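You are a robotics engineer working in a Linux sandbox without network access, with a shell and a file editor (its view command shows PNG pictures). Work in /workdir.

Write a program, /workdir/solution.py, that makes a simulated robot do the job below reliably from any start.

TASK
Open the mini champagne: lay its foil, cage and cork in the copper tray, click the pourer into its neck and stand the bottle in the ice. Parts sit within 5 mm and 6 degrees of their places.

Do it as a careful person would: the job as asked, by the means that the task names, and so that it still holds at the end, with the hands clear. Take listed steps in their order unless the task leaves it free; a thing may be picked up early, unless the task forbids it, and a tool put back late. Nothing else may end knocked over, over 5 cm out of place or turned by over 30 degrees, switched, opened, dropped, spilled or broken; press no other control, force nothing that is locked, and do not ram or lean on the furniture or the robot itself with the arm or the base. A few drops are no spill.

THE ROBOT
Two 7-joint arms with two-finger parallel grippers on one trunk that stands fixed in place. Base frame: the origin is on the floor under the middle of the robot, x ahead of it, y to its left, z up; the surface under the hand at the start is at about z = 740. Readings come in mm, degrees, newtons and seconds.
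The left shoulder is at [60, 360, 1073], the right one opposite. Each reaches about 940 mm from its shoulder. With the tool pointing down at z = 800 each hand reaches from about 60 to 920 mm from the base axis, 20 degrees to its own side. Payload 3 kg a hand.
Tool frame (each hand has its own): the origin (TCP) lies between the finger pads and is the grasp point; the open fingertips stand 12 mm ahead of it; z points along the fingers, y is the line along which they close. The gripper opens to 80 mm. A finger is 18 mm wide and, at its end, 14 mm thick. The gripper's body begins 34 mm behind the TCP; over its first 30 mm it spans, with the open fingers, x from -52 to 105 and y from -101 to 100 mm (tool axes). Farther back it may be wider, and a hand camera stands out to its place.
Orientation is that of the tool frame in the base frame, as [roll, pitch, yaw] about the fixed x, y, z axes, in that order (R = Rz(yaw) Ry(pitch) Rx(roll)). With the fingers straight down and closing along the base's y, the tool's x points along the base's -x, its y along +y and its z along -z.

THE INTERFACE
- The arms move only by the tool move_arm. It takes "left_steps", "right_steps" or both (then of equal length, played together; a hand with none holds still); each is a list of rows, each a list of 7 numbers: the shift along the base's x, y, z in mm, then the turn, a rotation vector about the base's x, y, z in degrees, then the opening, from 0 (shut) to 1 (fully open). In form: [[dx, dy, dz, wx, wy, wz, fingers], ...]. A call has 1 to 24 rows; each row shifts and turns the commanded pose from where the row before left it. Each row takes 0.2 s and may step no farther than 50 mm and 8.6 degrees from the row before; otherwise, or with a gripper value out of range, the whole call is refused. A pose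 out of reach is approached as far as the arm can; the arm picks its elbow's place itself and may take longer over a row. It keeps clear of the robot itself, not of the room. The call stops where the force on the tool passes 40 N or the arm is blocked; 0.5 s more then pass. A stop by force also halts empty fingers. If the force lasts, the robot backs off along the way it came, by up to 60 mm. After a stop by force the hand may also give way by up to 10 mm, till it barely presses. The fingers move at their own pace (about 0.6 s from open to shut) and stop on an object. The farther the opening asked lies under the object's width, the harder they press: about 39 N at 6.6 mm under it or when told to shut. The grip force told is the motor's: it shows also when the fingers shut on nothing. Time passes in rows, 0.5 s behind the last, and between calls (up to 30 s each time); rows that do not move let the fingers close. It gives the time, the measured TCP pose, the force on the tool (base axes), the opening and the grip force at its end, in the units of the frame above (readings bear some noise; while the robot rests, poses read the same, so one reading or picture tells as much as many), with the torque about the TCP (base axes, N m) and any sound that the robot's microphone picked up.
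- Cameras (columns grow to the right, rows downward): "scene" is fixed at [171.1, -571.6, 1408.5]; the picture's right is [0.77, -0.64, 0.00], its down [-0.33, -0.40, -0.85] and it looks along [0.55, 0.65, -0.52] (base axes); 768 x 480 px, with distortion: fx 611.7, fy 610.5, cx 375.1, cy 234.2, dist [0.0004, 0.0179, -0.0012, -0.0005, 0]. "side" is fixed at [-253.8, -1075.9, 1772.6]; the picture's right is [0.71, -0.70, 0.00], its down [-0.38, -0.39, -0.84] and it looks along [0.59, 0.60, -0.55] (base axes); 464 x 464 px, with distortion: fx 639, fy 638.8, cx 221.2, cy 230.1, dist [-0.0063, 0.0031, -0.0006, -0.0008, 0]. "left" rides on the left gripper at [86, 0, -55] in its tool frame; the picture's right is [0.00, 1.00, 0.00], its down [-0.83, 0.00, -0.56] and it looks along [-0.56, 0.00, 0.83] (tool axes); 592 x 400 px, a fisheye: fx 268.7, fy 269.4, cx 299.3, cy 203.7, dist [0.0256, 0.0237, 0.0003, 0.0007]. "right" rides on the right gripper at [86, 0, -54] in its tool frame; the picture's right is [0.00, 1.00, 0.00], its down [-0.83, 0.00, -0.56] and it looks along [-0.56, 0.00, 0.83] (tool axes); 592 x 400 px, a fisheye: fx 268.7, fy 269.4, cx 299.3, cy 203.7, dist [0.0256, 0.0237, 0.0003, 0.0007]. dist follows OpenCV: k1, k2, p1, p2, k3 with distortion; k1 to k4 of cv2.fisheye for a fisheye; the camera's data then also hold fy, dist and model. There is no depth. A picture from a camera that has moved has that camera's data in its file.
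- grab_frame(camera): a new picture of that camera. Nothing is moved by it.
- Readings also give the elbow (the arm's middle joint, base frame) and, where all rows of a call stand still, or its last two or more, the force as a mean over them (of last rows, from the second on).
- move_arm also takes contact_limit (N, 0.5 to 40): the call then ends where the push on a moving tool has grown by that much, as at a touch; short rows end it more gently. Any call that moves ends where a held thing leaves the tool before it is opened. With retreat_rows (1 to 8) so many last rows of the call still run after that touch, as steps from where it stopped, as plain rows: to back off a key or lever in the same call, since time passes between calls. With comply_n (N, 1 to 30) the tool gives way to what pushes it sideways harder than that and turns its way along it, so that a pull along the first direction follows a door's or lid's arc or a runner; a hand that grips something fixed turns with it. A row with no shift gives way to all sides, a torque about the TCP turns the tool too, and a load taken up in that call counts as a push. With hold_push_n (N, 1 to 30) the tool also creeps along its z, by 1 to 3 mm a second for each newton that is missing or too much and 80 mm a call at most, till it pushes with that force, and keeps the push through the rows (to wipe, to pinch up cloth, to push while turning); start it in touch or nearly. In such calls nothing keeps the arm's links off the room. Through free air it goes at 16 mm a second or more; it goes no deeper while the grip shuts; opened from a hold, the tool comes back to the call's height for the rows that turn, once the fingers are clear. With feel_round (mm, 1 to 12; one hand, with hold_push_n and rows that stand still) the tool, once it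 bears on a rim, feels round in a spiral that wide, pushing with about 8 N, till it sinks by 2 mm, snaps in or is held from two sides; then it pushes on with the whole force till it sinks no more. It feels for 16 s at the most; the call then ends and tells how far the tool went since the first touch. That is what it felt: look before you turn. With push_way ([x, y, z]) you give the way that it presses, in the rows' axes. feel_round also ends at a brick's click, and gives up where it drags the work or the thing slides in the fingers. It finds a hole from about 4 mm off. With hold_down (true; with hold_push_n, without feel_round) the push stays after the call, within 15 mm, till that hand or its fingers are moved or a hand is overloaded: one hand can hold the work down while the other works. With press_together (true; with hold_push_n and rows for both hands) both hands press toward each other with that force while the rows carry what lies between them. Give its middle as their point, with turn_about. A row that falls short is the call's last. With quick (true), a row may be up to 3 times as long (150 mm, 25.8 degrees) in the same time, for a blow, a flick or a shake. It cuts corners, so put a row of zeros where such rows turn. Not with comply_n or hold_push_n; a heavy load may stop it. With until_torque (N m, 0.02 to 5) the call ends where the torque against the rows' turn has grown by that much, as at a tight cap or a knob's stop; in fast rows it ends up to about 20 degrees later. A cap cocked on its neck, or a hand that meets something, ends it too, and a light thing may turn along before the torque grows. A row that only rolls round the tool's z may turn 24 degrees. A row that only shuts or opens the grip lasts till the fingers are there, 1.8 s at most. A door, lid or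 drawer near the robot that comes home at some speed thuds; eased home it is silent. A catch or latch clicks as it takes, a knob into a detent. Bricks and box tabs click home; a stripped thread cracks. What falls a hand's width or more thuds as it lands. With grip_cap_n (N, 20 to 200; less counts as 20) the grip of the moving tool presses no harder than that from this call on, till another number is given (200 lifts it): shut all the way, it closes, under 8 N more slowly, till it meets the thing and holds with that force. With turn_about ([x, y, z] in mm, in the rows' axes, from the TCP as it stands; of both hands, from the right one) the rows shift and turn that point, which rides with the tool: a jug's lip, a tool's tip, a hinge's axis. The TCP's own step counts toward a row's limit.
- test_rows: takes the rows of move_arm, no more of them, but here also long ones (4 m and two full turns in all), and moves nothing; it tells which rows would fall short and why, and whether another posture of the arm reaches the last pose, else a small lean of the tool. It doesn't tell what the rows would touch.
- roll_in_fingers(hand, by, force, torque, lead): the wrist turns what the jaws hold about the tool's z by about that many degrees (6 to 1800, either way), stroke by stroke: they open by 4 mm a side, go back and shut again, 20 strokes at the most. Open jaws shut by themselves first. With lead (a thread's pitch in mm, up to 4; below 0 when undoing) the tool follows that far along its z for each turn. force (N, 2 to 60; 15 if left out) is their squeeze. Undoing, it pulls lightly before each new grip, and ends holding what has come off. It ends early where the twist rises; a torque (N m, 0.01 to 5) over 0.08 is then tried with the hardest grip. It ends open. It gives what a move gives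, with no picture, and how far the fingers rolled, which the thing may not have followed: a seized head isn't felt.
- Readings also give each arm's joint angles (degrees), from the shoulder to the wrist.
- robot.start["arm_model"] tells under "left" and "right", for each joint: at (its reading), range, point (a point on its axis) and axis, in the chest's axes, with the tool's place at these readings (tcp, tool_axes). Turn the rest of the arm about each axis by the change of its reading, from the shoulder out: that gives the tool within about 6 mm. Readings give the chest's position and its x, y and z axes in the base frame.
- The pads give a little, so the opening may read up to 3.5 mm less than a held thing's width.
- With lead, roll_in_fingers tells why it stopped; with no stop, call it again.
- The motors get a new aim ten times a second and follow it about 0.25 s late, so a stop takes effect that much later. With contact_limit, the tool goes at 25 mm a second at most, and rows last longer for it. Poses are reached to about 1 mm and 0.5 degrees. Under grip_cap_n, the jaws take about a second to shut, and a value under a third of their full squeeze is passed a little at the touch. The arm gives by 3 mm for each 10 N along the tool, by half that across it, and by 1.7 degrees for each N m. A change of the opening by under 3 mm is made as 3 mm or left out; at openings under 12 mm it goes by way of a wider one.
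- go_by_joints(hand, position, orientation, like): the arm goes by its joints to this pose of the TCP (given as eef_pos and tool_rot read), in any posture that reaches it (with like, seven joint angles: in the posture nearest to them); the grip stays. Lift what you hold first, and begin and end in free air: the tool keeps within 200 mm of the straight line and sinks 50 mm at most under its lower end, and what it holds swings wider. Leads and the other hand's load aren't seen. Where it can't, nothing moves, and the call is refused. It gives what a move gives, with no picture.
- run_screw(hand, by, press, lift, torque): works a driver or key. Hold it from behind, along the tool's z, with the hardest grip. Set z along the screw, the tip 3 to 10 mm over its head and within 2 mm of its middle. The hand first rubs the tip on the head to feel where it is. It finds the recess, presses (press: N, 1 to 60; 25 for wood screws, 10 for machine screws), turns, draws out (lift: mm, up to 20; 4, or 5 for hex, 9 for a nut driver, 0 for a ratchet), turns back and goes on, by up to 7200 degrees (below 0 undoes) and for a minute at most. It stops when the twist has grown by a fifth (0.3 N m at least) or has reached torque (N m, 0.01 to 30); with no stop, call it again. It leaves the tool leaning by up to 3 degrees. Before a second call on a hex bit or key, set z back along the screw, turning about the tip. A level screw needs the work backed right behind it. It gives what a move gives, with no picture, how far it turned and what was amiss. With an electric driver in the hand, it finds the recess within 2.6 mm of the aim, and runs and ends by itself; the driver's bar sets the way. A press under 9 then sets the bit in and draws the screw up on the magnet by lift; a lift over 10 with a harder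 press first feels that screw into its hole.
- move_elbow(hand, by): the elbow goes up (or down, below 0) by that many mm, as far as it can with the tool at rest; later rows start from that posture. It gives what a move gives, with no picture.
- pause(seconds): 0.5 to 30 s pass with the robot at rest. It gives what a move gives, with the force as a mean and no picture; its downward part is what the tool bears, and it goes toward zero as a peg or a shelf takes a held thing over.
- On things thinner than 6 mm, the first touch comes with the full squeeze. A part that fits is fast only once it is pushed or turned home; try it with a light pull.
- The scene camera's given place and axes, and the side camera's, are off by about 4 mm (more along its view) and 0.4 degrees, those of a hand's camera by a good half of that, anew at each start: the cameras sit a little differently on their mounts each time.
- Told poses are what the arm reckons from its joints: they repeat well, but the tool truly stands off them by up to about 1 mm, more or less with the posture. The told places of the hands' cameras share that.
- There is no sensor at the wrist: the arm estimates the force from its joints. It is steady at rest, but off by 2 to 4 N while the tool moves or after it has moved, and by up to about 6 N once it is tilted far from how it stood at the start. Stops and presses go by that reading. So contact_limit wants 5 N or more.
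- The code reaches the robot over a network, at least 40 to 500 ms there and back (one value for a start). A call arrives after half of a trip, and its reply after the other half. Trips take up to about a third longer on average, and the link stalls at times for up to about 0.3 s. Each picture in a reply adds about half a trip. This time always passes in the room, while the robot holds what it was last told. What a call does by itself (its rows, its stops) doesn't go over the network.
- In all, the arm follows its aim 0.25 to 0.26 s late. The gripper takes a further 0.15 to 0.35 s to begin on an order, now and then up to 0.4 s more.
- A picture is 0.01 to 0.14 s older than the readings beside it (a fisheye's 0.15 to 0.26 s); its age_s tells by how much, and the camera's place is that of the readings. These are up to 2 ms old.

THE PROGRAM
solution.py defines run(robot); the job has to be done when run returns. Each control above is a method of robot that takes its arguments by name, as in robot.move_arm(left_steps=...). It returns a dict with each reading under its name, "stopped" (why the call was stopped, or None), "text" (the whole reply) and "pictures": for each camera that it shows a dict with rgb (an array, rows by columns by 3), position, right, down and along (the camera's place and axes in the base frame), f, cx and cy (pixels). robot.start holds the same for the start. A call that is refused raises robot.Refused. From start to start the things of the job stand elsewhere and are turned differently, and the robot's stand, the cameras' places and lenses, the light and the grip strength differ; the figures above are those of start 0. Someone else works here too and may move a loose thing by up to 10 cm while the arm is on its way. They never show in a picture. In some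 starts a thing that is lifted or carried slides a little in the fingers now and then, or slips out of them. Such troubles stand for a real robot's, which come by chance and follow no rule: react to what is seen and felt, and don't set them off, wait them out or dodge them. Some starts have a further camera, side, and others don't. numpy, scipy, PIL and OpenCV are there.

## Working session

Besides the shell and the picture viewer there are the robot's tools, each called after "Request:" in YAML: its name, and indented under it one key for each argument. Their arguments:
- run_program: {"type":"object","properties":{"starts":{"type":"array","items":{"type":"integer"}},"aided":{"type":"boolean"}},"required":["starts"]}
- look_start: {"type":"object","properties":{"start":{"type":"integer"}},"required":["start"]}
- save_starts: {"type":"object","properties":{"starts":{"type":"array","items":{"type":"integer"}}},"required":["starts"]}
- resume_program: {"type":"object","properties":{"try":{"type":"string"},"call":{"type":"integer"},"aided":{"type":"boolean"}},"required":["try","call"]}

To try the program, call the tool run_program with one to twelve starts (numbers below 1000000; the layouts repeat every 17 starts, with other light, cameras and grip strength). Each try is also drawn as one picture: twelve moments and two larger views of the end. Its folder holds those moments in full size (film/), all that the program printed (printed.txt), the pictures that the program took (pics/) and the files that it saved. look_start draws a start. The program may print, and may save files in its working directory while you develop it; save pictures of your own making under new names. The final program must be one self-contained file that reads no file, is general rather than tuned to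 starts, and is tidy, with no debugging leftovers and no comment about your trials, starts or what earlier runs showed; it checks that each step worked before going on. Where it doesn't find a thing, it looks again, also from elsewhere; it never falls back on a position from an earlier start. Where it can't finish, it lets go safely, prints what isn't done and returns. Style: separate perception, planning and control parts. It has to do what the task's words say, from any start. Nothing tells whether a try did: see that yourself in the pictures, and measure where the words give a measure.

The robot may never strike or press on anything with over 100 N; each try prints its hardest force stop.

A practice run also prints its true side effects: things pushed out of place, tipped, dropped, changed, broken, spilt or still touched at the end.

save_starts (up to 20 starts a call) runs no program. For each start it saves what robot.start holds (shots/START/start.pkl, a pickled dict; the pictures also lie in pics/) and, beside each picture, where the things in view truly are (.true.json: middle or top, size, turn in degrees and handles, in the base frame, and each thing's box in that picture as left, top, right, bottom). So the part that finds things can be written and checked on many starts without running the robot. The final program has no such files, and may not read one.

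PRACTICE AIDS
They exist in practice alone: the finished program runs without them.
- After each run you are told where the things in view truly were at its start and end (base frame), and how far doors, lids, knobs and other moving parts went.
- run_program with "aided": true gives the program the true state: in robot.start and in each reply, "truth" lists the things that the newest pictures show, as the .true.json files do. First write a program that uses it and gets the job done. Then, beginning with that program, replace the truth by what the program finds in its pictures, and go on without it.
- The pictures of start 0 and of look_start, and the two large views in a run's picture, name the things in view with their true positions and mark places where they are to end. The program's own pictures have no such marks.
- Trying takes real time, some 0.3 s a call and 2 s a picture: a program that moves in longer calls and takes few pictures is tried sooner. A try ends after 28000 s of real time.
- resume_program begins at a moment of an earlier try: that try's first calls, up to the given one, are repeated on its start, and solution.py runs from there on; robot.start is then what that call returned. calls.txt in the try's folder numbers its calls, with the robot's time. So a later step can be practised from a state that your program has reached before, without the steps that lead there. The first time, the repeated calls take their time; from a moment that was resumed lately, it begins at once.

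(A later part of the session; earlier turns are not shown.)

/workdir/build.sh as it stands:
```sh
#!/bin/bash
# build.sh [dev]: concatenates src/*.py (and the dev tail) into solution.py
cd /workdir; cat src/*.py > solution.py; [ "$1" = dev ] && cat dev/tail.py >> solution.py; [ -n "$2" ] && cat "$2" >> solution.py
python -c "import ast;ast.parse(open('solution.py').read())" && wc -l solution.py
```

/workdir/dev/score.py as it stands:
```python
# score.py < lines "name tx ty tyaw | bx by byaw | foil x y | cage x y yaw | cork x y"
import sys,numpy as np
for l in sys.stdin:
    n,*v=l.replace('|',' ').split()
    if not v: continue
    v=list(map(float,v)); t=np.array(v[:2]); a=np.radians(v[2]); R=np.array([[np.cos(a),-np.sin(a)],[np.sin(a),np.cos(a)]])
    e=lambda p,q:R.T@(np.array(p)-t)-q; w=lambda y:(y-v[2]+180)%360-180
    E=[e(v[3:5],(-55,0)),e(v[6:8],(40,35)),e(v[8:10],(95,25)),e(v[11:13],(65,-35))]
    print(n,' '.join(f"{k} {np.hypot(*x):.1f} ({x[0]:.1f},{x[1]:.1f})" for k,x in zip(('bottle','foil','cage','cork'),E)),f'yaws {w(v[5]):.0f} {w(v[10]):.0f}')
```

Request:
run_program:
  starts: [3526,3475,3543,3474]
  aided: true

```text
start 3526: the program ran to its end; ended at 218 s after 113 calls; force stops 0; side effects: mini is still touched; picture: runs/097_start3526/film.png
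truly, at the start (base frame, mm): chiller tray middle [873.0, -170.0, 788.0], turned 61.0 degrees; mini champagne bottle middle [709.0, 62.0, 835.0], turned -32.0 degrees; gold foil middle [709.0, 62.0, 932.0], turned -32.0 degrees; copper pourer middle [685.0, -140.0, 777.0], turned -90.0 degrees
truly, at the end (base frame, mm): chiller tray middle [833.0, -180.0, 788.0], turned 82.0 degrees; mini champagne bottle middle [670.0, 39.0, 835.0], turned -34.0 degrees; gold foil middle [671.0, 39.0, 932.0], turned -34.0 degrees; copper pourer middle [685.0, -140.0, 777.0], turned -90.0 degrees
The job is done.
calls 112 pictures 17 cpu 45s time 218s
rss 301
SCORE foil 220.0/z932/t0 bottle 314.5/z835/t0 yaws -116 pourer z777

start 3475: the program ran to its end; ended at 109 s after 56 calls; force stops 0; side effects: mini is still touched; picture: runs/097_start3475/film.png
truly, at the start (base frame, mm): chiller tray middle [873.0, -170.0, 788.0], turned 61.0 degrees; mini champagne bottle middle [709.0, 62.0, 835.0], turned -32.0 degrees; gold foil middle [709.0, 62.0, 932.0], turned -32.0 degrees; copper pourer middle [685.0, -140.0, 777.0], turned -90.0 degrees
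truly, at the end (base frame, mm): chiller tray middle [832.0, -182.0, 788.0], turned 80.0 degrees; mini champagne bottle middle [670.0, 40.0, 835.0], turned -39.0 degrees; gold foil middle [670.0, 40.0, 932.0], turned -39.0 degrees; copper pourer middle [685.0, -140.0, 777.0], turned -90.0 degrees
The job is done.
calls 55 pictures 10 cpu 42s time 109s
rss 272
SCORE foil 221.9/z932/t0 bottle 315.4/z835/t0 yaws -119 pourer z777

start 3543: the program ran to its end; ended at 173 s after 84 calls; force stops 0; side effects: mini is still touched; picture: runs/097_start3543/film.png
truly, at the start (base frame, mm): chiller tray middle [873.0, -170.0, 788.0], turned 61.0 degrees; mini champagne bottle middle [709.0, 62.0, 835.0], turned -32.0 degrees; gold foil middle [709.0, 62.0, 932.0], turned -32.0 degrees; copper pourer middle [685.0, -140.0, 777.0], turned -90.0 degrees
truly, at the end (base frame, mm): chiller tray middle [835.0, -182.0, 788.0], turned 83.0 degrees; mini champagne bottle middle [669.0, 31.0, 835.0], turned -36.0 degrees; gold foil middle [669.0, 31.0, 932.0], turned -36.0 degrees; copper pourer middle [685.0, -140.0, 777.0], turned -90.0 degrees
The job is done.
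calls 83 pictures 14 cpu 43s time 173s
rss 273
SCORE foil 217.0/z932/t0 bottle 311.4/z835/t0 yaws -119 pourer z777

start 3474: the program ran to its end; ended at 75 s after 33 calls; force stops 0; side effects: mini is still touched; picture: runs/097_start3474/film.png
truly, at the start (base frame, mm): chiller tray middle [784.0, -140.0, 788.0], turned -111.0 degrees; mini champagne bottle middle [729.0, 165.0, 835.0], turned -103.0 degrees; gold foil middle [729.0, 165.0, 932.0], turned -103.0 degrees; copper pourer middle [635.0, -90.0, 777.0], turned -90.0 degrees
truly, at the end (base frame, mm): chiller tray middle [784.0, -140.0, 788.0], turned -111.0 degrees; mini champagne bottle middle [632.0, 79.0, 835.0], turned -112.0 degrees; gold foil middle [632.0, 79.0, 932.0], turned -112.0 degrees; copper pourer middle [635.0, -90.0, 777.0], turned -90.0 degrees
The job is done.
calls 32 pictures 6 cpu 24s time 75s
rss 280
SCORE foil 318.3/z932/t0 bottle 240.0/z835/t0 yaws -1 pourer z777
```

```bash
cd /workdir && cat src/e_control.py
```

```text
# ======================================================================================
# Control
# ======================================================================================

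MOST_ROWS = 24
STILL = np.zeros(6)
TOUCH = 7.0     # the force that tells of a touch, safely above the noise of a moving arm


class Setback(Exception):
    """A step has not had its effect, but may be tried again."""


def shift_row(shift):
    return np.append(shift, np.zeros(3))


def roll_pitch_yaw(axes):
    yaw = bearing(axes[:, 0])
    rest = about(UP, -yaw) @ axes
    roll, pitch = np.degrees([np.arctan2(-rest[1, 2], rest[1, 1]), np.arctan2(-rest[2, 0], rest[0, 0])])
    return [float(roll), float(pitch), float(yaw)]


class Rig:
    """The link to the robot, with its latest readings and the sounds that it has picked up."""

    def __init__(self, robot):
        self.robot, self.reading, self.sounds = robot, robot.start, ''

    def call(self, control, **arguments):
        """Runs a control and returns why it was stopped, if it was."""
        try:
            self.reading = getattr(self.robot, control)(**arguments)
        except self.robot.Refused as refusal:
            raise Setback(f'{control} was refused: {refusal}') from refusal
        self.sounds += ' '.join(line for line in self.reading['text'].splitlines() if line.startswith('heard'))
        return self.reading['stopped']

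    @property
    def pops(self):
        """How often a push fit has been heard to come off."""
        return self.sounds.count('pop')

    @property
    def clicked(self):
        """Whether a push fit has been heard to go home since one last came off."""
        return self.sounds.rfind('snap') > self.sounds.rfind('pop')

    def picture(self, camera):
        self.call('pause', seconds=0.5)     # pictures are older than the poses told with them
        return self.robot.grab_frame(camera=camera)['pictures'][camera]


class Hand:
    """Drives one arm with its gripper and camera."""

    def __init__(self, rig, side):
        self.rig, self.side = rig, side
        self.arm = Arm(rig.robot.start, side)
        self.opening = self.width   # as asked of the fingers
        self.load = None
        self.mount_error = Pose()

    def read(self, name):
        return np.array(self.rig.reading[f'{self.side}_{name}'], float)

    @property
    def tool(self):
        return Pose(self.read('eef_pos'), Rotation.from_euler('xyz', self.read('tool_rot'), degrees=True).as_matrix())

    @property
    def joints(self):
        return self.read('joint angles')

    @property
    def width(self):
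        return float(self.read('width'))

    @property
    def holding(self):
        return self.read('grip_force') > 1 and self.width > 8

    def solids(self):
        return self.arm.solids(self.joints, self.width)

    def calibrate(self):
        self.open(FULL_OPENING)
        picture = self.rig.picture(self.side)
        self.mount_error = calibrate_camera(picture, self.tool)

    def look(self):
        picture = self.rig.picture(self.side)
        return View(picture, self.mount_error, hand_solids(self.tool, self.width))

    def play(self, steps, **options):
        rows = [[*map(float, step), min(self.opening / FULL_OPENING, 1.0)] for step in steps]
        return self.rig.call('move_arm', **{f'{self.side}_steps': rows}, **options)

    def set_fingers(self, opening, **options):
        """Asks for an opening, and waits till the fingers are there or have come to rest on something."""
        self.opening, before = opening, np.inf
        for _ in range(4):
            self.play([STILL], **options)
            if min(abs(self.width - opening), abs(self.width - before)) < 0.7:
                break
            before = self.width

    def grip_lightly(self, width):
        """Seeks the opening at which the fingers just hold. They make no small steps, so each try starts from wider."""
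        opening = width - 0.6
        for _ in range(10):
            self.set_fingers(opening + 8)
            self.set_fingers(opening)
            force = self.read('grip_force')
            if 2 < force < 7.5:
                break
            opening += 0.3 if force > 2 else -0.4

    def open(self, width):
        self.load = None
        if abs(width - self.opening) > 1:
            self.set_fingers(width)

    def follow(self, path, **options):
        """Runs along a path, and returns why it was stopped, if it was."""
        while path:
            path = sweep(self.tool, path[0]) + path[1:]
            poses, path = join([self.tool] + path[:MOST_ROWS]), path[MOST_ROWS:]
            if len(poses) > 1 and (stopped := self.play(np.hstack(poses[:-1].step_to(poses[1:])), **options)):
                return stopped
            if not self.tool.near(poses[-1], 12, 4):
                return 'the pose is out of reach'

    def move(self, path):
        if stopped := self.follow(path):
            self.arm.shunned.append(self.joints)
            raise Setback(f'the {self.side} arm was stopped: {stopped}')

    def move_to(self, goal, step=ROW_SHIFT):
        self.move(sweep(self.tool, goal, shift=step))

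    def settle(self, goal):
        """Moves to a pose in free air as closely as the arm can."""
        for _ in range(2):
            if not self.tool.near(goal, 1, 0.7):
                self.move_to(goal, 15)

    def feel_to(self, goal, step=5.0, force=TOUCH):
        """Moves slowly towards a pose, and tells whether a touch ended the move."""
        return bool(self.follow(sweep(self.tool, goal, shift=step), contact_limit=force))

    def go_by_joints(self, posture):
        tool = self.arm.forward(posture)[0]
        return self.rig.call('go_by_joints', hand=self.side, position=tool.at.tolist(),
                             orientation=roll_pitch_yaw(tool.axes), like=posture.tolist())

    def swing(self, posture):
        """Goes into a posture by the joints; if something is in the way, it goes back."""
        before = self.joints
        self.arm.shunned.append(posture)    # unless the arm gets there
        if stopped := self.go_by_joints(posture):
            self.go_by_joints(before)
            raise Setback(f'the {self.side} arm was stopped: {stopped}')
        self.arm.shunned.pop()

    def leave(self, grip):
        """Opens, and backs off from what the fingers held."""
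        self.open(grip.opening)
        raised = self.tool.shifted(grip.slide_off * UP)
        self.move(sweep(self.tool, raised, shift=6) + sweep(raised, backed(self.tool, grip.standoff), shift=12))

    def loosen(self):
        """Pulls straight up in short steps, and tells whether what the fingers hold came off its seat."""
        pops = self.rig.pops
        for step in range(8):
            if self.play([shift_row(1.5 * UP)] * 2) or not self.holding:
                break
            if self.rig.pops > pops or (step > 1 and self.read('force')[2] > -TOUCH):
                return True
        return False

    def lift(self, goal):
        """Pulls straight up to a pose, slowly at first, and tells whether the load came along."""
        for _ in range(3):      # a light grip may be told as lost while it still holds
            slow = self.tool.shifted(UP * min(goal.at[2] - self.tool.at[2], 30))
            stopped = self.follow(sweep(self.tool, slow, shift=3) + sweep(slow, goal, shift=10))
            free = self.holding and self.read('force')[2] > -15
            if not (stopped and free):
                return free
        return False

    def lower(self, release):
        """Lowers the load till it bears on something, and tells how far above the release that is."""
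        slow = release.shifted((most_slide(self.load.shape) + 2) * UP)
        if self.tool.at[2] < slow.at[2] + 1 or not self.feel_to(slow):
            before = np.inf
            while self.tool.at[2] < before - 1.5:    # an early touch counts once it repeats
                before = self.tool.at[2]
                if not self.feel_to(release.shifted(-1.2 * UP), 1.2, 5) or self.tool.at[2] < release.at[2] + 3:
                    break
        return self.tool.at[2] - release.at[2]

    def set_down(self, release):
        start, early = self.tool, self.lower(release)
        if early > most_slide(self.load.shape):
            self.arm.shunned.append(self.joints)
            self.move_to(start, 10)
            raise Setback(f'the {self.load.shape.name} met something on its way down')
        return early

    def press_home(self, forces):
        """Pushes down, harder each time, and tells whether a click was heard."""
        for force in forces:
            self.play([STILL] * 10, hold_push_n=force, push_way=[0, 0, -1])
            if self.rig.clicked:
                break
        self.ease()
        return self.rig.clicked

    def feel_round(self):
        """Feels for a hole under the load, which bears on its rim, and tells whether the load sank in."""
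        height = self.tool.at[2]
        self.play([STILL] * 10, hold_push_n=8, push_way=[0, 0, -1], feel_round=6)
        self.ease()
        return self.tool.at[2] < height - 6

    def ease(self):
        """Raises the arm's aim until the tool no longer presses down."""
        for _ in range(8):
            push = self.read('force')[2]
            if push < 3:
                break
            self.play([shift_row(UP * min(0.4 * push, 4)), STILL, STILL])
```

```bash
cd /workdir && ./build.sh && sed -n 1,330p src/f_job.py
```

```text
2517 solution.py

# ======================================================================================
# The job
# ======================================================================================

MOST_MOVES = 10     # for one thing, with all regrips and second tries
WELL_PLACED, STILL_PLACED, IN_THE_WELL = 3.2, 3.9, 12.0     # the well in the ice centres the bottle by itself
SURVEY_POINTS = np.array([(x, y, TABLE) for x, y in ((650, 0), (400, -50), (650, -300), (650, 220),
                                                     (850, -100), (400, -330), (400, 200))])
ASLANT = unit(RING + 1.7 * UP)
SIDESTEPS = 130 * towards(np.arange(0.0, 360.0, 45.0))
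PARKED = Pose((540, -390, 1080), hand_frame(35, 0))


def persevere(step, tries=3):
    """Runs a step, again after a setback."""
    for _ in range(tries - 1):
        try:
            return step()
        except Setback as setback:
            print(f'Trying again, since {setback}.')
    return step()


class Job:
    """The left hand holds the bottle; the right hand fetches and places everything."""

    def __init__(self, robot):
        self.rig, self.scene = Rig(robot), Scene()
        self.left, self.right = Hand(self.rig, 'left'), Hand(self.rig, 'right')
        self.slips = Counter()

    def steps(self):
        return [('find the bottle, the pourer and the tray', self.survey),
                ('bring the tray within reach', self.draw_tray_near),
                ('take hold of the bottle', self.hold_bottle),
                ('lay the foil in the tray', lambda: self.lay(FOIL)),
                ('lay the cage in the tray', lambda: self.lay(CAGE)),
                ('lay the cork in the tray', lambda: self.lay(CORK)),
                ('click the pourer into the neck', self.fit_pourer),
                ('put right what has been moved in the tray', self.review_parts),
                ('stand the bottle in the ice', self.chill_bottle),
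                ('see that the pourer still holds', self.secure_pourer),
                ('see that the parts are in place', self.check_tray),
                ('move the hands clear', self.park)]

    # Getting about

    def other(self, hand):
        return self.right if hand is self.left else self.left

    def planner(self, hand, *without):
        return Planner(hand.arm, self.scene.solids(*without) + self.other(hand).solids(), self.scene.frames())

    def spots(self, hand, thing):
        return staging_spots(self.scene, thing, hand.tool.at if hand.load else self.scene.pose(thing).at,
                             hand.arm.shoulder, self.planner(hand, thing).solids)

    def travel(self, hand, posture):
        try:
            for leg in self.planner(hand).journey(hand.joints, posture, hand.opening):
                if isinstance(leg, list):
                    hand.move(leg)
                else:
                    hand.swing(leg)
        except (NoWay, Setback) as trouble:
            hand.arm.shunned.append(posture)
            with suppress(Setback):
                self.withdraw(hand)
            raise Setback(trouble) from trouble

    def park(self):
        self.travel(self.right, self.right.arm.solve(PARKED[None])[0][0])

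    def withdraw(self, hand):
        hand.move(self.planner(hand).retreat(hand.joints, hand.opening))

    # Looking

    def look(self, hand):
        return hand.look().behind(self.other(hand).solids() + (hand.load.solids(hand.tool) if hand.load else []))

    def spot(self, thing, view):
        """Whether the view shows the thing at its known place or, if it is large enough to tell, anywhere else."""
        if thing in self.scene.poses and self.scene.confirm(thing, view):
            return True
        return thing not in SMALL and self.scene.find(thing, [view])

    def search(self, thing, focus=None, fronts=UP[None]):
        """Looks for a thing from place after place, first round where it was. Returns the view that shows it."""
        outlooks, views = [(point, 450, UP[None]) for point in SURVEY_POINTS], []
        if thing in self.scene.poses:
            focus = self.scene.poses[thing].at + 30 * UP if focus is None else focus
            outlooks[:0] = [(focus, 230, ASLANT) if thing in SMALL else (focus, 300, fronts)] * 3
        for target, distance, fronts in outlooks:
            try:
                used = [view.eye for view in views]
                self.travel(self.right, self.planner(self.right).lookout(target, distance, used, fronts))
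            except (NoWay, Setback):
                continue
            views.append(self.look(self.right))
            found = self.scene.find(thing, views[-4:]) if thing in SMALL else self.spot(thing, views[-1])
            if TRAY in self.scene.poses:
                self.scene.map_table(views[-1])
            if found:
                return views[-1]
        raise NoWay(f'the {thing.name} is nowhere to be seen')

    def locate(self, thing, view):
        if not self.spot(thing, view):
            self.search(thing)

    def hunt(self, thing):
        """Looks for a small thing that has fallen. It may lie any way up, which shows best from straight above."""
        self.search(thing)
        with suppress(NoWay, Setback):
            self.travel(self.right, self.planner(self.right).lookout(self.scene.pose(thing).at, 230, [], UP[None]))
        self.scene.find(thing, self.scene.sightings[thing] + [self.look(self.right)])

    def is_placed(self, thing):
        """Whether a thing that was just seen is in its place. In doubt, it is looked at from other sides."""
        sure, limit = (IN_THE_WELL, IN_THE_WELL) if thing is BOTTLE else (WELL_PLACED, STILL_PLACED)
        if self.scene.misplacement(thing) < sure:
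            return True
        self.search(thing)
        return self.scene.misplacement(thing) < limit

    def read_label(self):
        """Looks squarely at an edge of the bottle's label, which tells how the bottle and its cage are turned."""
        for _ in range(3):
            if not self.scene.label_is_clear():
                self.search(BOTTLE, fronts=towards(self.scene.pose(BOTTLE).yaw + np.array(LABEL_EDGES)))

    def survey(self):
        for hand in (self.left, self.right):
            hand.calibrate()
        views = [self.look(self.left), self.look(self.right)]
        self.park()
        views.append(self.look(self.right))
        for thing in (TRAY, LEAFLET, STAND, BOTTLE):
            if not self.scene.find(thing, views):
                self.search(thing)
        for view in views:
            self.scene.map_table(view)

    # Picking and placing

    def approach(self, hand, thing, plan):
        """Brings the hand before a thing, and returns the transfer that `plan` makes for where it is seen then."""
        for _ in range(4):
            transfer, expected = plan(), self.scene.pose(thing)
            if transfer is None:
                raise NoWay(f'there is no way to take the {thing.name}')
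            hand.open(transfer.load.grip.opening)
            self.travel(hand, transfer.posture)
            self.locate(self.scene.whole(thing), self.look(hand))
            pick = self.scene.pose(thing) @ transfer.load.held.inverse()
            waiting = backed(pick, transfer.load.grip.standoff)
            if self.scene.pose(thing).near(expected, 5, 8) and hand.tool.near(waiting, 25, 12):
                return replace(transfer, pick=pick)
        raise Setback(f'the {thing.name} is not where it was seen before')

    def pick_up(self, hand, thing, transfer):
        load, grip = replace(transfer.load, base=self.scene.bases.get(thing)), transfer.load.grip
        waiting = backed(transfer.pick, grip.standoff)
        hand.settle(waiting)
        if hand.feel_to(transfer.pick):
            hand.move_to(waiting, 12)
            raise Setback(f'the fingers met something on their way to the {thing.name}')
        width = grip.width(load.shape, load.height)
        if load.base or not grip.light:
            hand.set_fingers(0, grip_cap_n=grip.squeezes[min(self.slips[thing], len(grip.squeezes) - 1)])
        else:
            hand.grip_lightly(width)
        gripped = hand.width
        there = hand.holding and fits_between(width, gripped)
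        if there and not self.pull_off(hand, load, width):
            self.slips[thing] += 1
            hand.leave(grip)
            raise Setback(f'the {thing.name} did not come along with the fingers')
        hand.load = load
        self.scene.take(thing)
        if not there:
            hand.set_fingers(grip.opening)
            raise Setback(f'the {thing.name} is not between the fingers')
        if thing is BOTTLE and hand.width < gripped - 0.9 and self.slips[thing] < 3:
            self.slips[thing] += 1
            hand.set_down(transfer.pick)
            self.let_go(hand, thing)
            raise Setback('the bottle slid down in the fingers')
        if thing is FOIL and load.base and self.rig.pops > 1 and self.cage_is_gone(hand):
            hand.feel_to(transfer.pick.shifted(3 * UP), 3)
            hand.leave(grip)
            self.scene.seat(FOIL, BOTTLE)
            raise Setback('the cage came along inside the foil')

    def cage_is_gone(self, hand):
        """Looks past the lifted foil at the top of the bottle."""
        start = hand.tool
        steps = -45 * towards(bearing(start.axes @ CAMERA.at) + np.array([0, -45, 45, -90, 90]))
        for path in islice(self.planner(hand).sidesteps(hand.joints, start, hand.load, steps), 1):
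            hand.move(path)
        view = self.look(hand)
        hand.move_to(start)
        return cork_is_bare(self.scene.pose(CORK), view)

    def pull_off(self, hand, load, width):
        """Lifts a thing off its seat. One that would be crushed is let go once it is loose, and retaken lightly."""
        pick, gripped, pops = hand.tool, hand.width, self.rig.pops
        if load.base and load.grip.light:
            if not hand.loosen():
                return False
            if self.rig.pops > pops + 1 and hand.width < gripped - 0.7:
                hand.press_home((11, 15, 19))   # a cage that has come loose as well would jam in the dented foil
            hand.set_fingers(load.grip.opening)
            hand.move_to(pick, 5)
            hand.grip_lightly(width)
        return hand.lift(pick.shifted(load.grip.lift * UP))

    def watch(self, hand, thing):
        """Looks at a thing past the load: from where the hand is, or else from a little aside."""
        start, view = hand.tool, self.look(hand)
        steps = sorted(SIDESTEPS, key=lambda step: -self.scene.share_shown(thing, view, step))
        missed = False
        for path in chain([[]], islice(self.planner(hand).sidesteps(hand.joints, start, hand.load, steps), 3)):
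            if path:
                hand.move(path)
                view = self.look(hand)
                hand.move_to(start)
            if self.scene.in_sight(thing, view):
                if self.spot(thing, view):
                    return
                missed = True
        if missed:
            raise Setback(f'the {thing.name} is not to be seen')

    def check_load(self, hand):
        """Feels how the load sits in the fingers, and looks how far a pourer has slid or a cage has rolled."""
        if not hand.holding:
            raise Setback(f'the {hand.load.shape.name} has slipped out of the fingers')
        if hand.load.shape is POURER:
            hand.load = hand.load.shifted(held_pourer_slide(hand.tool @ hand.load.held, hand.look()))
        hand.load = load = hand.load.slid(hand.width)
        if load.shape is CAGE:
            twist = held_cage_twist(hand.tool @ load.held, hand.look())
            hand.load = replace(load, held=load.held @ Pose(axes=about(UP, twist)))

    def carry(self, hand, goal):
        """Brings the load to above its goal, and returns the tool's pose for letting it go."""
        for _ in range(4):
            place, path = self.planner(hand).delivery(hand.joints, hand.tool, hand.load, goal)
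            hand.move(path)
            if goal.anchor:
                self.watch(hand, goal.anchor)
            self.check_load(hand)
            release = self.scene.frames().get(goal.anchor, Pose()) @ place @ hand.load.held.inverse()
            if hand.tool.near(release.shifted(goal.rise * UP), 6, 3.5):
                hand.settle(release.shifted(goal.rise * UP))
                return release
        raise Setback(f'the {hand.load.shape.name} does not come to rest above its place')

    def carry_towards(self, hand, thing, aim, goal):
        """Carries the load to its aim, if any, or else to the table. Returns which, and the pose for letting it go."""
        with suppress(NoWay):
            if aim:
                return aim, self.carry(hand, aim)
        load, spots = hand.load, self.spots(hand, thing)
        for stop in stopovers(self.planner(hand), load.shape, hand.tool @ load.held, load.grip, goal, spots):
            with suppress(NoWay):
                return stop, self.carry(hand, stop)
        stop = rest_goal(load.shape, spots)
        return stop, self.carry(hand, stop)

    def let_go(self, hand, thing):
        load = hand.load
        self.scene.put(thing, self.scene.settled(load.shape, hand.tool @ load.held))
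        hand.leave(load.grip)

    def put_down(self, hand, thing, release):
        hand.set_down(release)
        if thing is CAGE:       # it may roll as it touches down or is let go
            hand.set_fingers(hand.load.grip.opening)
            pose = self.scene.settled(CAGE, hand.tool @ hand.load.held)
            twist = standing_cage_twist(pose, hand.look())
            hand.load = replace(hand.load, held=hand.tool.inverse() @ pose @ Pose(axes=about(UP, twist)))
        self.let_go(hand, thing)
        self.locate(thing, self.look(hand))

    def recover(self, hand, thing):
        """After a setback: lifts a load that is still held clear, or looks for one that is lost."""
        if hand.holding:
            hand.feel_to(hand.tool.shifted(25 * UP))
        elif hand.load:
            base = hand.load.base
            self.let_go(hand, thing)
            try:
                if thing in SMALL:
                    self.hunt(thing)
                else:
                    self.locate(thing, self.look(hand))
            except NoWay:
                if not base:
                    raise
                self.scene.seat(thing, base)    # it may have fallen back; the next grip will tell

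    def handle(self, hand, thing, goals, plan, finish):
        """Takes a thing to its goal, with regrips and second tries, until `finish` reports that it is in place."""
        hops = balks = 0
        aim = goal = goals(hops)
        for _ in range(MOST_MOVES):
            try:
                if not hand.load:
                    goal = goals(hops)
                    transfer = self.approach(hand, thing, lambda: plan(goal))
                    aim = transfer.goal
                    self.pick_up(hand, thing, transfer)
                aim, release = self.carry_towards(hand, thing, aim, goal)
                hops += 1
                if aim is not goal:
                    self.put_down(hand, thing, release)
                elif finish(release):
                    return
            except Setback as setback:
                print(f'Trying again, since {setback}.')
                self.recover(hand, thing)
                balks = balks + 1 if hand.load else 0
                if balks > 1 and thing in SMALL:    # it is set down and taken in another way
                    aim = None
        raise NoWay(f'the {thing.name} does not get to its place')
```

```bash
cd /workdir && sed -n 331,700p src/f_job.py
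```

```text
    def fetch(self, thing, goals, finish):
        def plan(goal):
            if self.left.holding and BOTTLE in (self.scene.whole(thing), goal.anchor):
                self.steady_bottle()
            if thing in (FOIL, CAGE, BOTTLE) and self.scene.whole(thing) is BOTTLE:
                self.read_label()
            return plan_transfer(self.planner(self.right, thing), self.scene.shape(thing), self.scene.pose(thing),
                                 GRIPS[thing], goal, self.spots(self.right, thing))

        self.handle(self.right, thing, goals, plan, finish)

    def steady_bottle(self):
        """Feels whether the held bottle still stands: a pull on its top may have drawn it up through the fingers."""
        hand, start = self.left, self.left.tool
        if hand.lower(start.shifted(-15 * UP)) < 11.5:
            hand.set_fingers(hand.width + 6)
            self.scene.put(BOTTLE, self.scene.pose(BOTTLE))
        hand.move_to(start, 5)
        if not hand.holding:
            hand.set_fingers(0)

    def slide_tray(self, transfer, place):
        """Slides the tray over the table by its bucket."""
        hand, held = self.right, transfer.load.held
        hand.settle(backed(transfer.pick, 40))
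        if not hand.feel_to(transfer.pick):
            hand.set_fingers(0, grip_cap_n=WALL_GRIP.squeezes[0])
        if hand.holding:
            hand.follow(sweep(hand.tool, place @ held.inverse(), shift=4, angle=2))
            self.scene.put(TRAY, self.scene.settled(TRAY, hand.tool @ held))
        hand.leave(WALL_GRIP)
        self.locate(TRAY, self.look(hand))

    # The steps

    def draw_tray_near(self):
        hand, scene = self.right, self.scene
        place = tray_in_reach(scene, hand.arm)
        for _ in range(4):
            expected = scene.pose(TRAY)
            if place is None or expected.near(place, 4, 3):
                break
            transfer = self.approach(hand, TRAY, lambda: self.planner(hand, TRAY).tow(scene.pose(TRAY), place))
            if scene.pose(TRAY).near(expected, 12, 6):
                self.slide_tray(transfer, place)
            else:
                place = tray_in_reach(scene, hand.arm)
        self.park()

    def hold_bottle(self):
        hand = self.left

        def plan(goal):
            shape, pose = self.scene.shape(BOTTLE), self.scene.pose(BOTTLE)
            return self.planner(hand, BOTTLE).transfer(shape, pose, BODY_GRIP, goal)

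        def finish(release):
            if hand.set_down(release) > 3 or hand.load.height > BODY_GRIP.spots[0][0] + 5:      # it has slid down
                self.let_go(hand, BOTTLE)
                return False
            for opening in (hand.width + 6, 0):     # lets it settle flat on the table
                hand.set_fingers(opening)
            self.check_load(hand)
            self.scene.put(BOTTLE, self.scene.settled(BOTTLE, hand.tool @ hand.load.held))
            return True

        self.handle(hand, BOTTLE, lambda _: work_goal(self.scene, self.right.arm.shoulder), plan, finish)

    def lay(self, thing, keep_yaw=True):
        def finish(release):
            self.put_down(self.right, thing, release)
            return self.is_placed(thing)

        try:
            self.fetch(thing, lambda hops: tray_goal(thing, keep_yaw and thing in (CAGE, BOTTLE) and hops < 4), finish)
        except NoWay:
            if thing is BOTTLE or thing not in self.scene.poses:    # a part that lies astray does not hold up the rest
                raise

    def fit_pourer(self):
        def finish(release):
            short = self.right.lower(release.shifted(2 * UP))
            if short > most_slide(POURER) or (short > 12 and not self.right.feel_round()):
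                raise Setback('the pourer did not find the neck')
            if not self.right.press_home((14, 21, 26, 30)):
                raise Setback('the pourer did not click')
            self.let_go(self.right, POURER)
            self.scene.seat(POURER, BOTTLE)
            return True

        self.fetch(POURER, lambda _: NECK_GOAL, finish)

    def secure_pourer(self):
        if not self.rig.clicked:
            self.fit_pourer()

    def review_parts(self):
        """Puts right the parts that are not in their places, and returns those that still are not."""
        for tries_left in (2, 1, 0):
            view = self.search(TRAY, (self.scene.pose(TRAY) @ IN_TRAY[FOIL]).at)
            for part in PARTS:
                self.locate(part, view)
            astray = [part for part in PARTS if not self.is_placed(part)]
            if not (astray and tries_left):
                return astray
            for part in astray:
                self.lay(part)

    def check_tray(self):
        if astray := self.review_parts():
            raise NoWay(f'these are not in their places: {", ".join(part.name for part in astray)}')

    def chill_bottle(self):
        if self.left.load:
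            self.let_go(self.left, BOTTLE)
        for keep_yaw in (True, True, False):
            self.withdraw(self.left)    # farther each time, should it be in the way
            with suppress(NoWay):
                return self.lay(BOTTLE, keep_yaw)
        raise NoWay('there is no way to bring the bottle into the ice')

    def give_up(self):
        """Stands whatever is held on the table, and moves the hands clear."""
        for hand in (self.right, self.left):
            with suppress(NoWay, Setback):
                if hand.holding and hand is self.right:
                    hand.set_down(self.carry(hand, rest_goal(hand.load.shape, self.spots(hand, hand.load.shape))))
            with suppress(NoWay, Setback):
                if hand.holding:
                    hand.feel_to(hand.tool.shifted(UP * (TABLE - hand.tool.at[2])), 2)
                    hand.leave(hand.load.grip)
                self.withdraw(hand)


def run(robot):
    job = Job(robot)
    steps = job.steps()
    for index, (_, step) in enumerate(steps):
        try:
            persevere(step)
        except Exception as trouble:    # whatever has gone wrong, the hands let go safely
            job.give_up()
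            print(f'Stopped, since {trouble}. Not done: {"; ".join(name for name, _ in steps[index:])}.')
            return
    print('The job is done.')
```

```bash
cd /workdir && cp solution.py dev/final_098.py && md5sum solution.py && tail -3 solution.py && grep -n "truth\|open(\|pickle\|imwrite\|start [0-9]\|trial\|debug" solution.py | head
```

```text
b1d33c0e05f0049584ed4d389e4a8bb7  solution.py
            print(f'Stopped, since {trouble}. Not done: {"; ".join(name for name, _ in steps[index:])}.')
            return
    print('The job is done.')
1896:        self.open(FULL_OPENING)
1928:    def open(self, width):
1977:        self.open(grip.opening)
2196:            hand.open(transfer.load.grip.opening)
```

Request:
run_program:
  starts: [246,247,248,249,250,251,252,253]

```text
start 246: the program ran to its end; ended at 433 s after 229 calls; force stops 0; side effects: none; picture: runs/098_start246/film.png
truly, at the start (base frame, mm): chiller tray middle [777.0, -132.0, 788.0], turned -87.0 degrees; mini champagne bottle middle [620.0, 41.0, 835.0], turned 2.0 degrees; gold foil middle [620.0, 41.0, 932.0], turned 2.0 degrees; copper pourer middle [585.0, -40.0, 777.0], turned -90.0 degrees
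truly, at the end (base frame, mm): chiller tray middle [777.0, -132.0, 788.0], turned -87.0 degrees; mini champagne bottle middle [773.0, -77.0, 851.0], turned -84.0 degrees; gold foil middle [814.0, -168.0, 765.0], turned -28.0 degrees; wire cage middle [808.0, -225.0, 761.0], turned -85.0 degrees; small cork middle [746.0, -199.0, 761.0], turned 134.0 degrees; copper pourer middle [773.0, -77.0, 962.0], turned 179.0 degrees
The job is done.

start 247: the program ran to its end; ended at 535 s after 257 calls; force stops 0; side effects: none; picture: runs/098_start247/film.png
truly, at the start (base frame, mm): chiller tray middle [798.0, -129.0, 788.0], turned -9.0 degrees; mini champagne bottle middle [761.0, 172.0, 835.0], turned -91.0 degrees; gold foil middle [761.0, 172.0, 932.0], turned -91.0 degrees; copper pourer middle [635.0, 10.0, 777.0], turned -90.0 degrees
truly, at the end (base frame, mm): chiller tray middle [754.0, -146.0, 788.0], turned -30.0 degrees; mini champagne bottle middle [709.0, -118.0, 851.0], turned -37.0 degrees; gold foil middle [806.0, -134.0, 765.0], turned -121.0 degrees; wire cage middle [847.0, -169.0, 761.0], turned -27.0 degrees; small cork middle [792.0, -208.0, 761.0], turned -135.0 degrees; copper pourer middle [709.0, -118.0, 962.0], turned -25.0 degrees
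The job is done.

start 248: the program ran to its end; ended at 589 s after 260 calls; force stops 0; side effects: none; picture: runs/098_start248/film.png
truly, at the start (base frame, mm): chiller tray middle [733.0, -139.0, 788.0], turned -72.0 degrees; mini champagne bottle middle [714.0, 91.0, 835.0], turned 119.0 degrees; gold foil middle [714.0, 91.0, 932.0], turned 119.0 degrees; copper pourer middle [585.0, -40.0, 777.0], turned -90.0 degrees
truly, at the end (base frame, mm): chiller tray middle [733.0, -139.0, 788.0], turned -72.0 degrees; mini champagne bottle middle [715.0, -86.0, 851.0], turned -69.0 degrees; gold foil middle [778.0, -168.0, 765.0], turned 78.0 degrees; wire cage middle [784.0, -220.0, 761.0], turned -72.0 degrees; small cork middle [719.0, -211.0, 761.0], turned 176.0 degrees; copper pourer middle [715.0, -86.0, 962.0], turned 110.0 degrees
The job is done.

start 249: the program ran to its end; ended at 481 s after 222 calls; force stops 0; side effects: none; picture: runs/098_start249/film.png
truly, at the start (base frame, mm): chiller tray middle [766.0, -71.0, 788.0], turned -95.0 degrees; mini champagne bottle middle [669.0, 194.0, 835.0], turned -52.0 degrees; gold foil middle [669.0, 194.0, 932.0], turned -52.0 degrees; copper pourer middle [585.0, -40.0, 777.0], turned -90.0 degrees
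truly, at the end (base frame, mm): chiller tray middle [766.0, -71.0, 788.0], turned -95.0 degrees; mini champagne bottle middle [772.0, -16.0, 851.0], turned -99.0 degrees; gold foil middle [797.0, -114.0, 765.0], turned -136.0 degrees; wire cage middle [782.0, -167.0, 761.0], turned -97.0 degrees; small cork middle [725.0, -133.0, 761.0], turned 149.0 degrees; copper pourer middle [772.0, -16.0, 962.0], turned -120.0 degrees
The job is done.

start 250: the program ran to its end; ended at 626 s after 288 calls; force stops 0; side effects: none; picture: runs/098_start250/film.png
truly, at the start (base frame, mm): chiller tray middle [777.0, -208.0, 788.0], turned -3.0 degrees; mini champagne bottle middle [662.0, 100.0, 835.0], turned 125.0 degrees; gold foil middle [662.0, 100.0, 932.0], turned 125.0 degrees; copper pourer middle [635.0, -90.0, 777.0], turned -90.0 degrees
truly, at the end (base frame, mm): chiller tray middle [736.0, -219.0, 788.0], turned -3.0 degrees; mini champagne bottle middle [682.0, -216.0, 851.0], turned -1.0 degrees; gold foil middle [779.0, -186.0, 765.0], turned 96.0 degrees; wire cage middle [833.0, -198.0, 761.0], turned -4.0 degrees; small cork middle [801.0, -256.0, 761.0], turned 0.0 degrees; copper pourer middle [682.0, -216.0, 962.0], turned 158.0 degrees
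The job is done.

start 251: the program ran to its end; ended at 489 s after 243 calls; force stops 0; side effects: none; picture: runs/098_start251/film.png
truly, at the start (base frame, mm): chiller tray middle [821.0, -152.0, 788.0], turned 88.0 degrees; mini champagne bottle middle [774.0, 129.0, 835.0], turned -166.0 degrees; gold foil middle [774.0, 129.0, 932.0], turned -166.0 degrees; copper pourer middle [685.0, -90.0, 777.0], turned -90.0 degrees
truly, at the end (base frame, mm): chiller tray middle [802.0, -189.0, 788.0], turned 88.0 degrees; mini champagne bottle middle [800.0, -244.0, 851.0], turned 92.0 degrees; gold foil middle [768.0, -147.0, 765.0], turned 164.0 degrees; wire cage middle [779.0, -93.0, 761.0], turned 89.0 degrees; small cork middle [838.0, -123.0, 761.0], turned -3.0 degrees; copper pourer middle [800.0, -244.0, 962.0], turned 171.0 degrees
The job is done.

start 252: the program ran to its end; ended at 603 s after 252 calls; force stops 0; side effects: none; picture: runs/098_start252/film.png
truly, at the start (base frame, mm): chiller tray middle [798.0, -154.0, 788.0], turned -82.0 degrees; mini champagne bottle middle [730.0, 74.0, 835.0], turned -167.0 degrees; gold foil middle [730.0, 74.0, 932.0], turned -167.0 degrees; copper pourer middle [585.0, -40.0, 777.0], turned -90.0 degrees
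truly, at the end (base frame, mm): chiller tray middle [798.0, -154.0, 788.0], turned -82.0 degrees; mini champagne bottle middle [789.0, -99.0, 851.0], turned -82.0 degrees; gold foil middle [838.0, -188.0, 765.0], turned 149.0 degrees; wire cage middle [836.0, -243.0, 761.0], turned -82.0 degrees; small cork middle [773.0, -222.0, 761.0], turned -61.0 degrees; copper pourer middle [789.0, -99.0, 962.0], turned 2.0 degrees
The job is done.

start 253: the program ran to its end; ended at 482 s after 259 calls; force stops 0; side effects: none; picture: runs/098_start253/film.png
truly, at the start (base frame, mm): chiller tray middle [795.0, -60.0, 788.0], turned 107.0 degrees; mini champagne bottle middle [686.0, 188.0, 835.0], turned -129.0 degrees; gold foil middle [686.0, 188.0, 932.0], turned -129.0 degrees; copper pourer middle [585.0, -40.0, 777.0], turned -90.0 degrees
truly, at the end (base frame, mm): chiller tray middle [795.0, -60.0, 788.0], turned 107.0 degrees; mini champagne bottle middle [813.0, -113.0, 851.0], turned 105.0 degrees; gold foil middle [751.0, -34.0, 765.0], turned -18.0 degrees; wire cage middle [744.0, 23.0, 761.0], turned 107.0 degrees; small cork middle [811.0, 13.0, 761.0], turned -18.0 degrees; copper pourer middle [813.0, -113.0, 962.0], turned 162.0 degrees
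The job is done.
```

```bash
cd /workdir && python dev/score.py <<'E'
246 777 -132 -87 773 -77 -84 814 -168 808 -225 -85 746 -199
247 754 -146 -30 709 -118 -37 806 -134 847 -169 -27 792 -208
248 733 -139 -72 715 -86 -69 778 -168 784 -220 -72 719 -211
249 766 -71 -95 772 -16 -99 797 -114 782 -167 -97 725 -133
250 736 -219 -3 682 -216 -1 779 -186 833 -198 -4 801 -256
251 802 -189 88 800 -244 92 768 -147 779 -93 89 838 -123
252 798 -154 -82 789 -99 -82 838 -188 836 -243 -82 773 -222
253 795 -60 107 813 -113 105 751 -34 744 23 107 811 13
E
grep -n "def misplacement" -A22 src/c_see.py; grep -n "label" src/*.py | head -40
```

```text
246 bottle 1.1 (-0.1,-1.1) foil 2.1 (-2.1,0.1) cage 1.2 (-0.5,1.1) cork 0.6 (0.3,0.5) yaws 3 2
247 bottle 2.7 (2.0,1.7) foil 1.7 (-1.0,1.4) cage 3.4 (-3.0,1.6) cork 1.1 (-1.1,0.3) yaws -7 3
248 bottle 1.2 (-1.0,-0.7) foil 1.9 (1.5,-1.2) cage 2.7 (-2.2,-1.5) cork 1.0 (-0.9,-0.6) yaws 3 0
249 bottle 1.2 (-0.3,1.2) foil 0.4 (0.1,-0.4) cage 1.0 (-0.8,-0.7) cork 0.6 (0.3,-0.4) yaws -4 -2
250 bottle 0.9 (0.9,0.2) foil 1.2 (1.2,0.2) cage 1.3 (0.8,1.0) cork 2.4 (1.8,1.5) yaws 2 -1
251 bottle 0.1 (-0.0,0.1) foil 0.9 (0.8,0.4) cage 1.3 (0.1,1.3) cork 2.6 (2.2,1.3) yaws 4 1
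252 bottle 1.4 (-0.7,-1.3) foil 0.8 (-0.8,-0.1) cage 1.6 (-1.6,0.2) cork 1.4 (-1.1,0.8) yaws 0 0
253 bottle 2.0 (-0.9,-1.7) foil 2.3 (-2.3,-0.5) cage 0.9 (-0.7,-0.5) cork 1.6 (0.1,-1.6) yaws -2 0
565:    def misplacement(self, thing):
566-        """How far a thing is from its place. Each view measures it against the tray, so that its errors cancel."""
567-        pose, ends = self.pose(thing), np.outer((0, thing.length), UP)
568-        in_tray = self.poses[TRAY].inverse() @ pose
569-        seen, weights = [in_tray], [1e-9]
570-        for view in self.sightings.get(thing, []):
571-            if self.in_sight(thing, view):
572-                tray, part = (self.refine(t, self.poses[t], self.past_others(t, [view]))[0] for t in (TRAY, thing))
573-                seen.append(tray.inverse() @ part)
574-                weights.append(np.linalg.norm(view.eye - pose.at) ** -2)
575-        offsets = np.average(join(seen).place(ends), 0, weights) - IN_TRAY[thing].place(ends)
576-        twist = abs(in_tray.yaw) if thing is CAGE else 0
577-        return max(np.linalg.norm(offsets * (1, 1, 0.3), axis=1).max(), MM_PER_DEGREE * twist)
578-
579-    def label_is_clear(self):
580-        """Whether an edge of the label has been seen squarely, so that the bottle's turn is well known."""
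581-        beside = np.arange(4, 14)
582-        return max(min(self.label[edge - side * beside].mean(), -self.label[edge + side * beside].mean())
583-                   for edge, side in zip(LABEL_EDGES, (-1, 1))) > 0.2
584-
585-    def ground(self, points):
586-        """The height of what a part would rest on at these points."""
587-        local = self.poses[TRAY].local(points)
src/c_see.py:5:PAINTS = ('copper', 'cork', 'gold', 'foil', 'ice', 'glass', 'dark', 'light', 'busy', 'label', 'level')
src/c_see.py:38:    label = tint(38, 16, 0.12) * ramp(saturation, 0.45, 0.35) * (1 - dark)
src/c_see.py:44:                      ramp(level, np.log(0.35), np.log(0.9)), busy, label, level / 2]).astype(np.float32)
src/c_see.py:409:def label_evidence(pose, view):
src/c_see.py:410:    """For each degree round the bottle: above zero where the view shows the label, below where it shows glass."""
src/c_see.py:413:    label, shown = (a.reshape(360, -1) for a in view.read(points, PAINTS.index('label')))
src/c_see.py:418:    return face_on * side_on * ramp(np.linalg.norm(eye), 120, 300) * np.mean(2 * label - shown, 1)
src/c_see.py:518:        self.label = np.zeros(360)
src/c_see.py:532:        """The frames in which goals are given. That of the bottle does not turn with its label."""
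src/c_see.py:546:        self.label *= 0.1 if thing is BOTTLE else 1
src/c_see.py:579:    def label_is_clear(self):
src/c_see.py:580:        """Whether an edge of the label has been seen squarely, so that the bottle's turn is well known."""
src/c_see.py:582:        return max(min(self.label[edge - side * beside].mean(), -self.label[edge + side * beside].mean())
src/c_see.py:667:            self.label = self.label * (0.02 if moved else 1) + sum(label_evidence(pose, view) for view in fresh)
src/c_see.py:669:            score = np.array([self.label @ np.roll(stripe, shift) + 1e-6 * (shift == 0) for shift in range(360)])
src/c_see.py:672:            pose, self.label = pose @ Pose(axes=about(UP, shift)), np.roll(self.label, -shift)
src/f_job.py:128:    def read_label(self):
src/f_job.py:129:        """Looks squarely at an edge of the bottle's label, which tells how the bottle and its cage are turned."""
src/f_job.py:131:            if not self.scene.label_is_clear():
src/f_job.py:336:                self.read_label()
```

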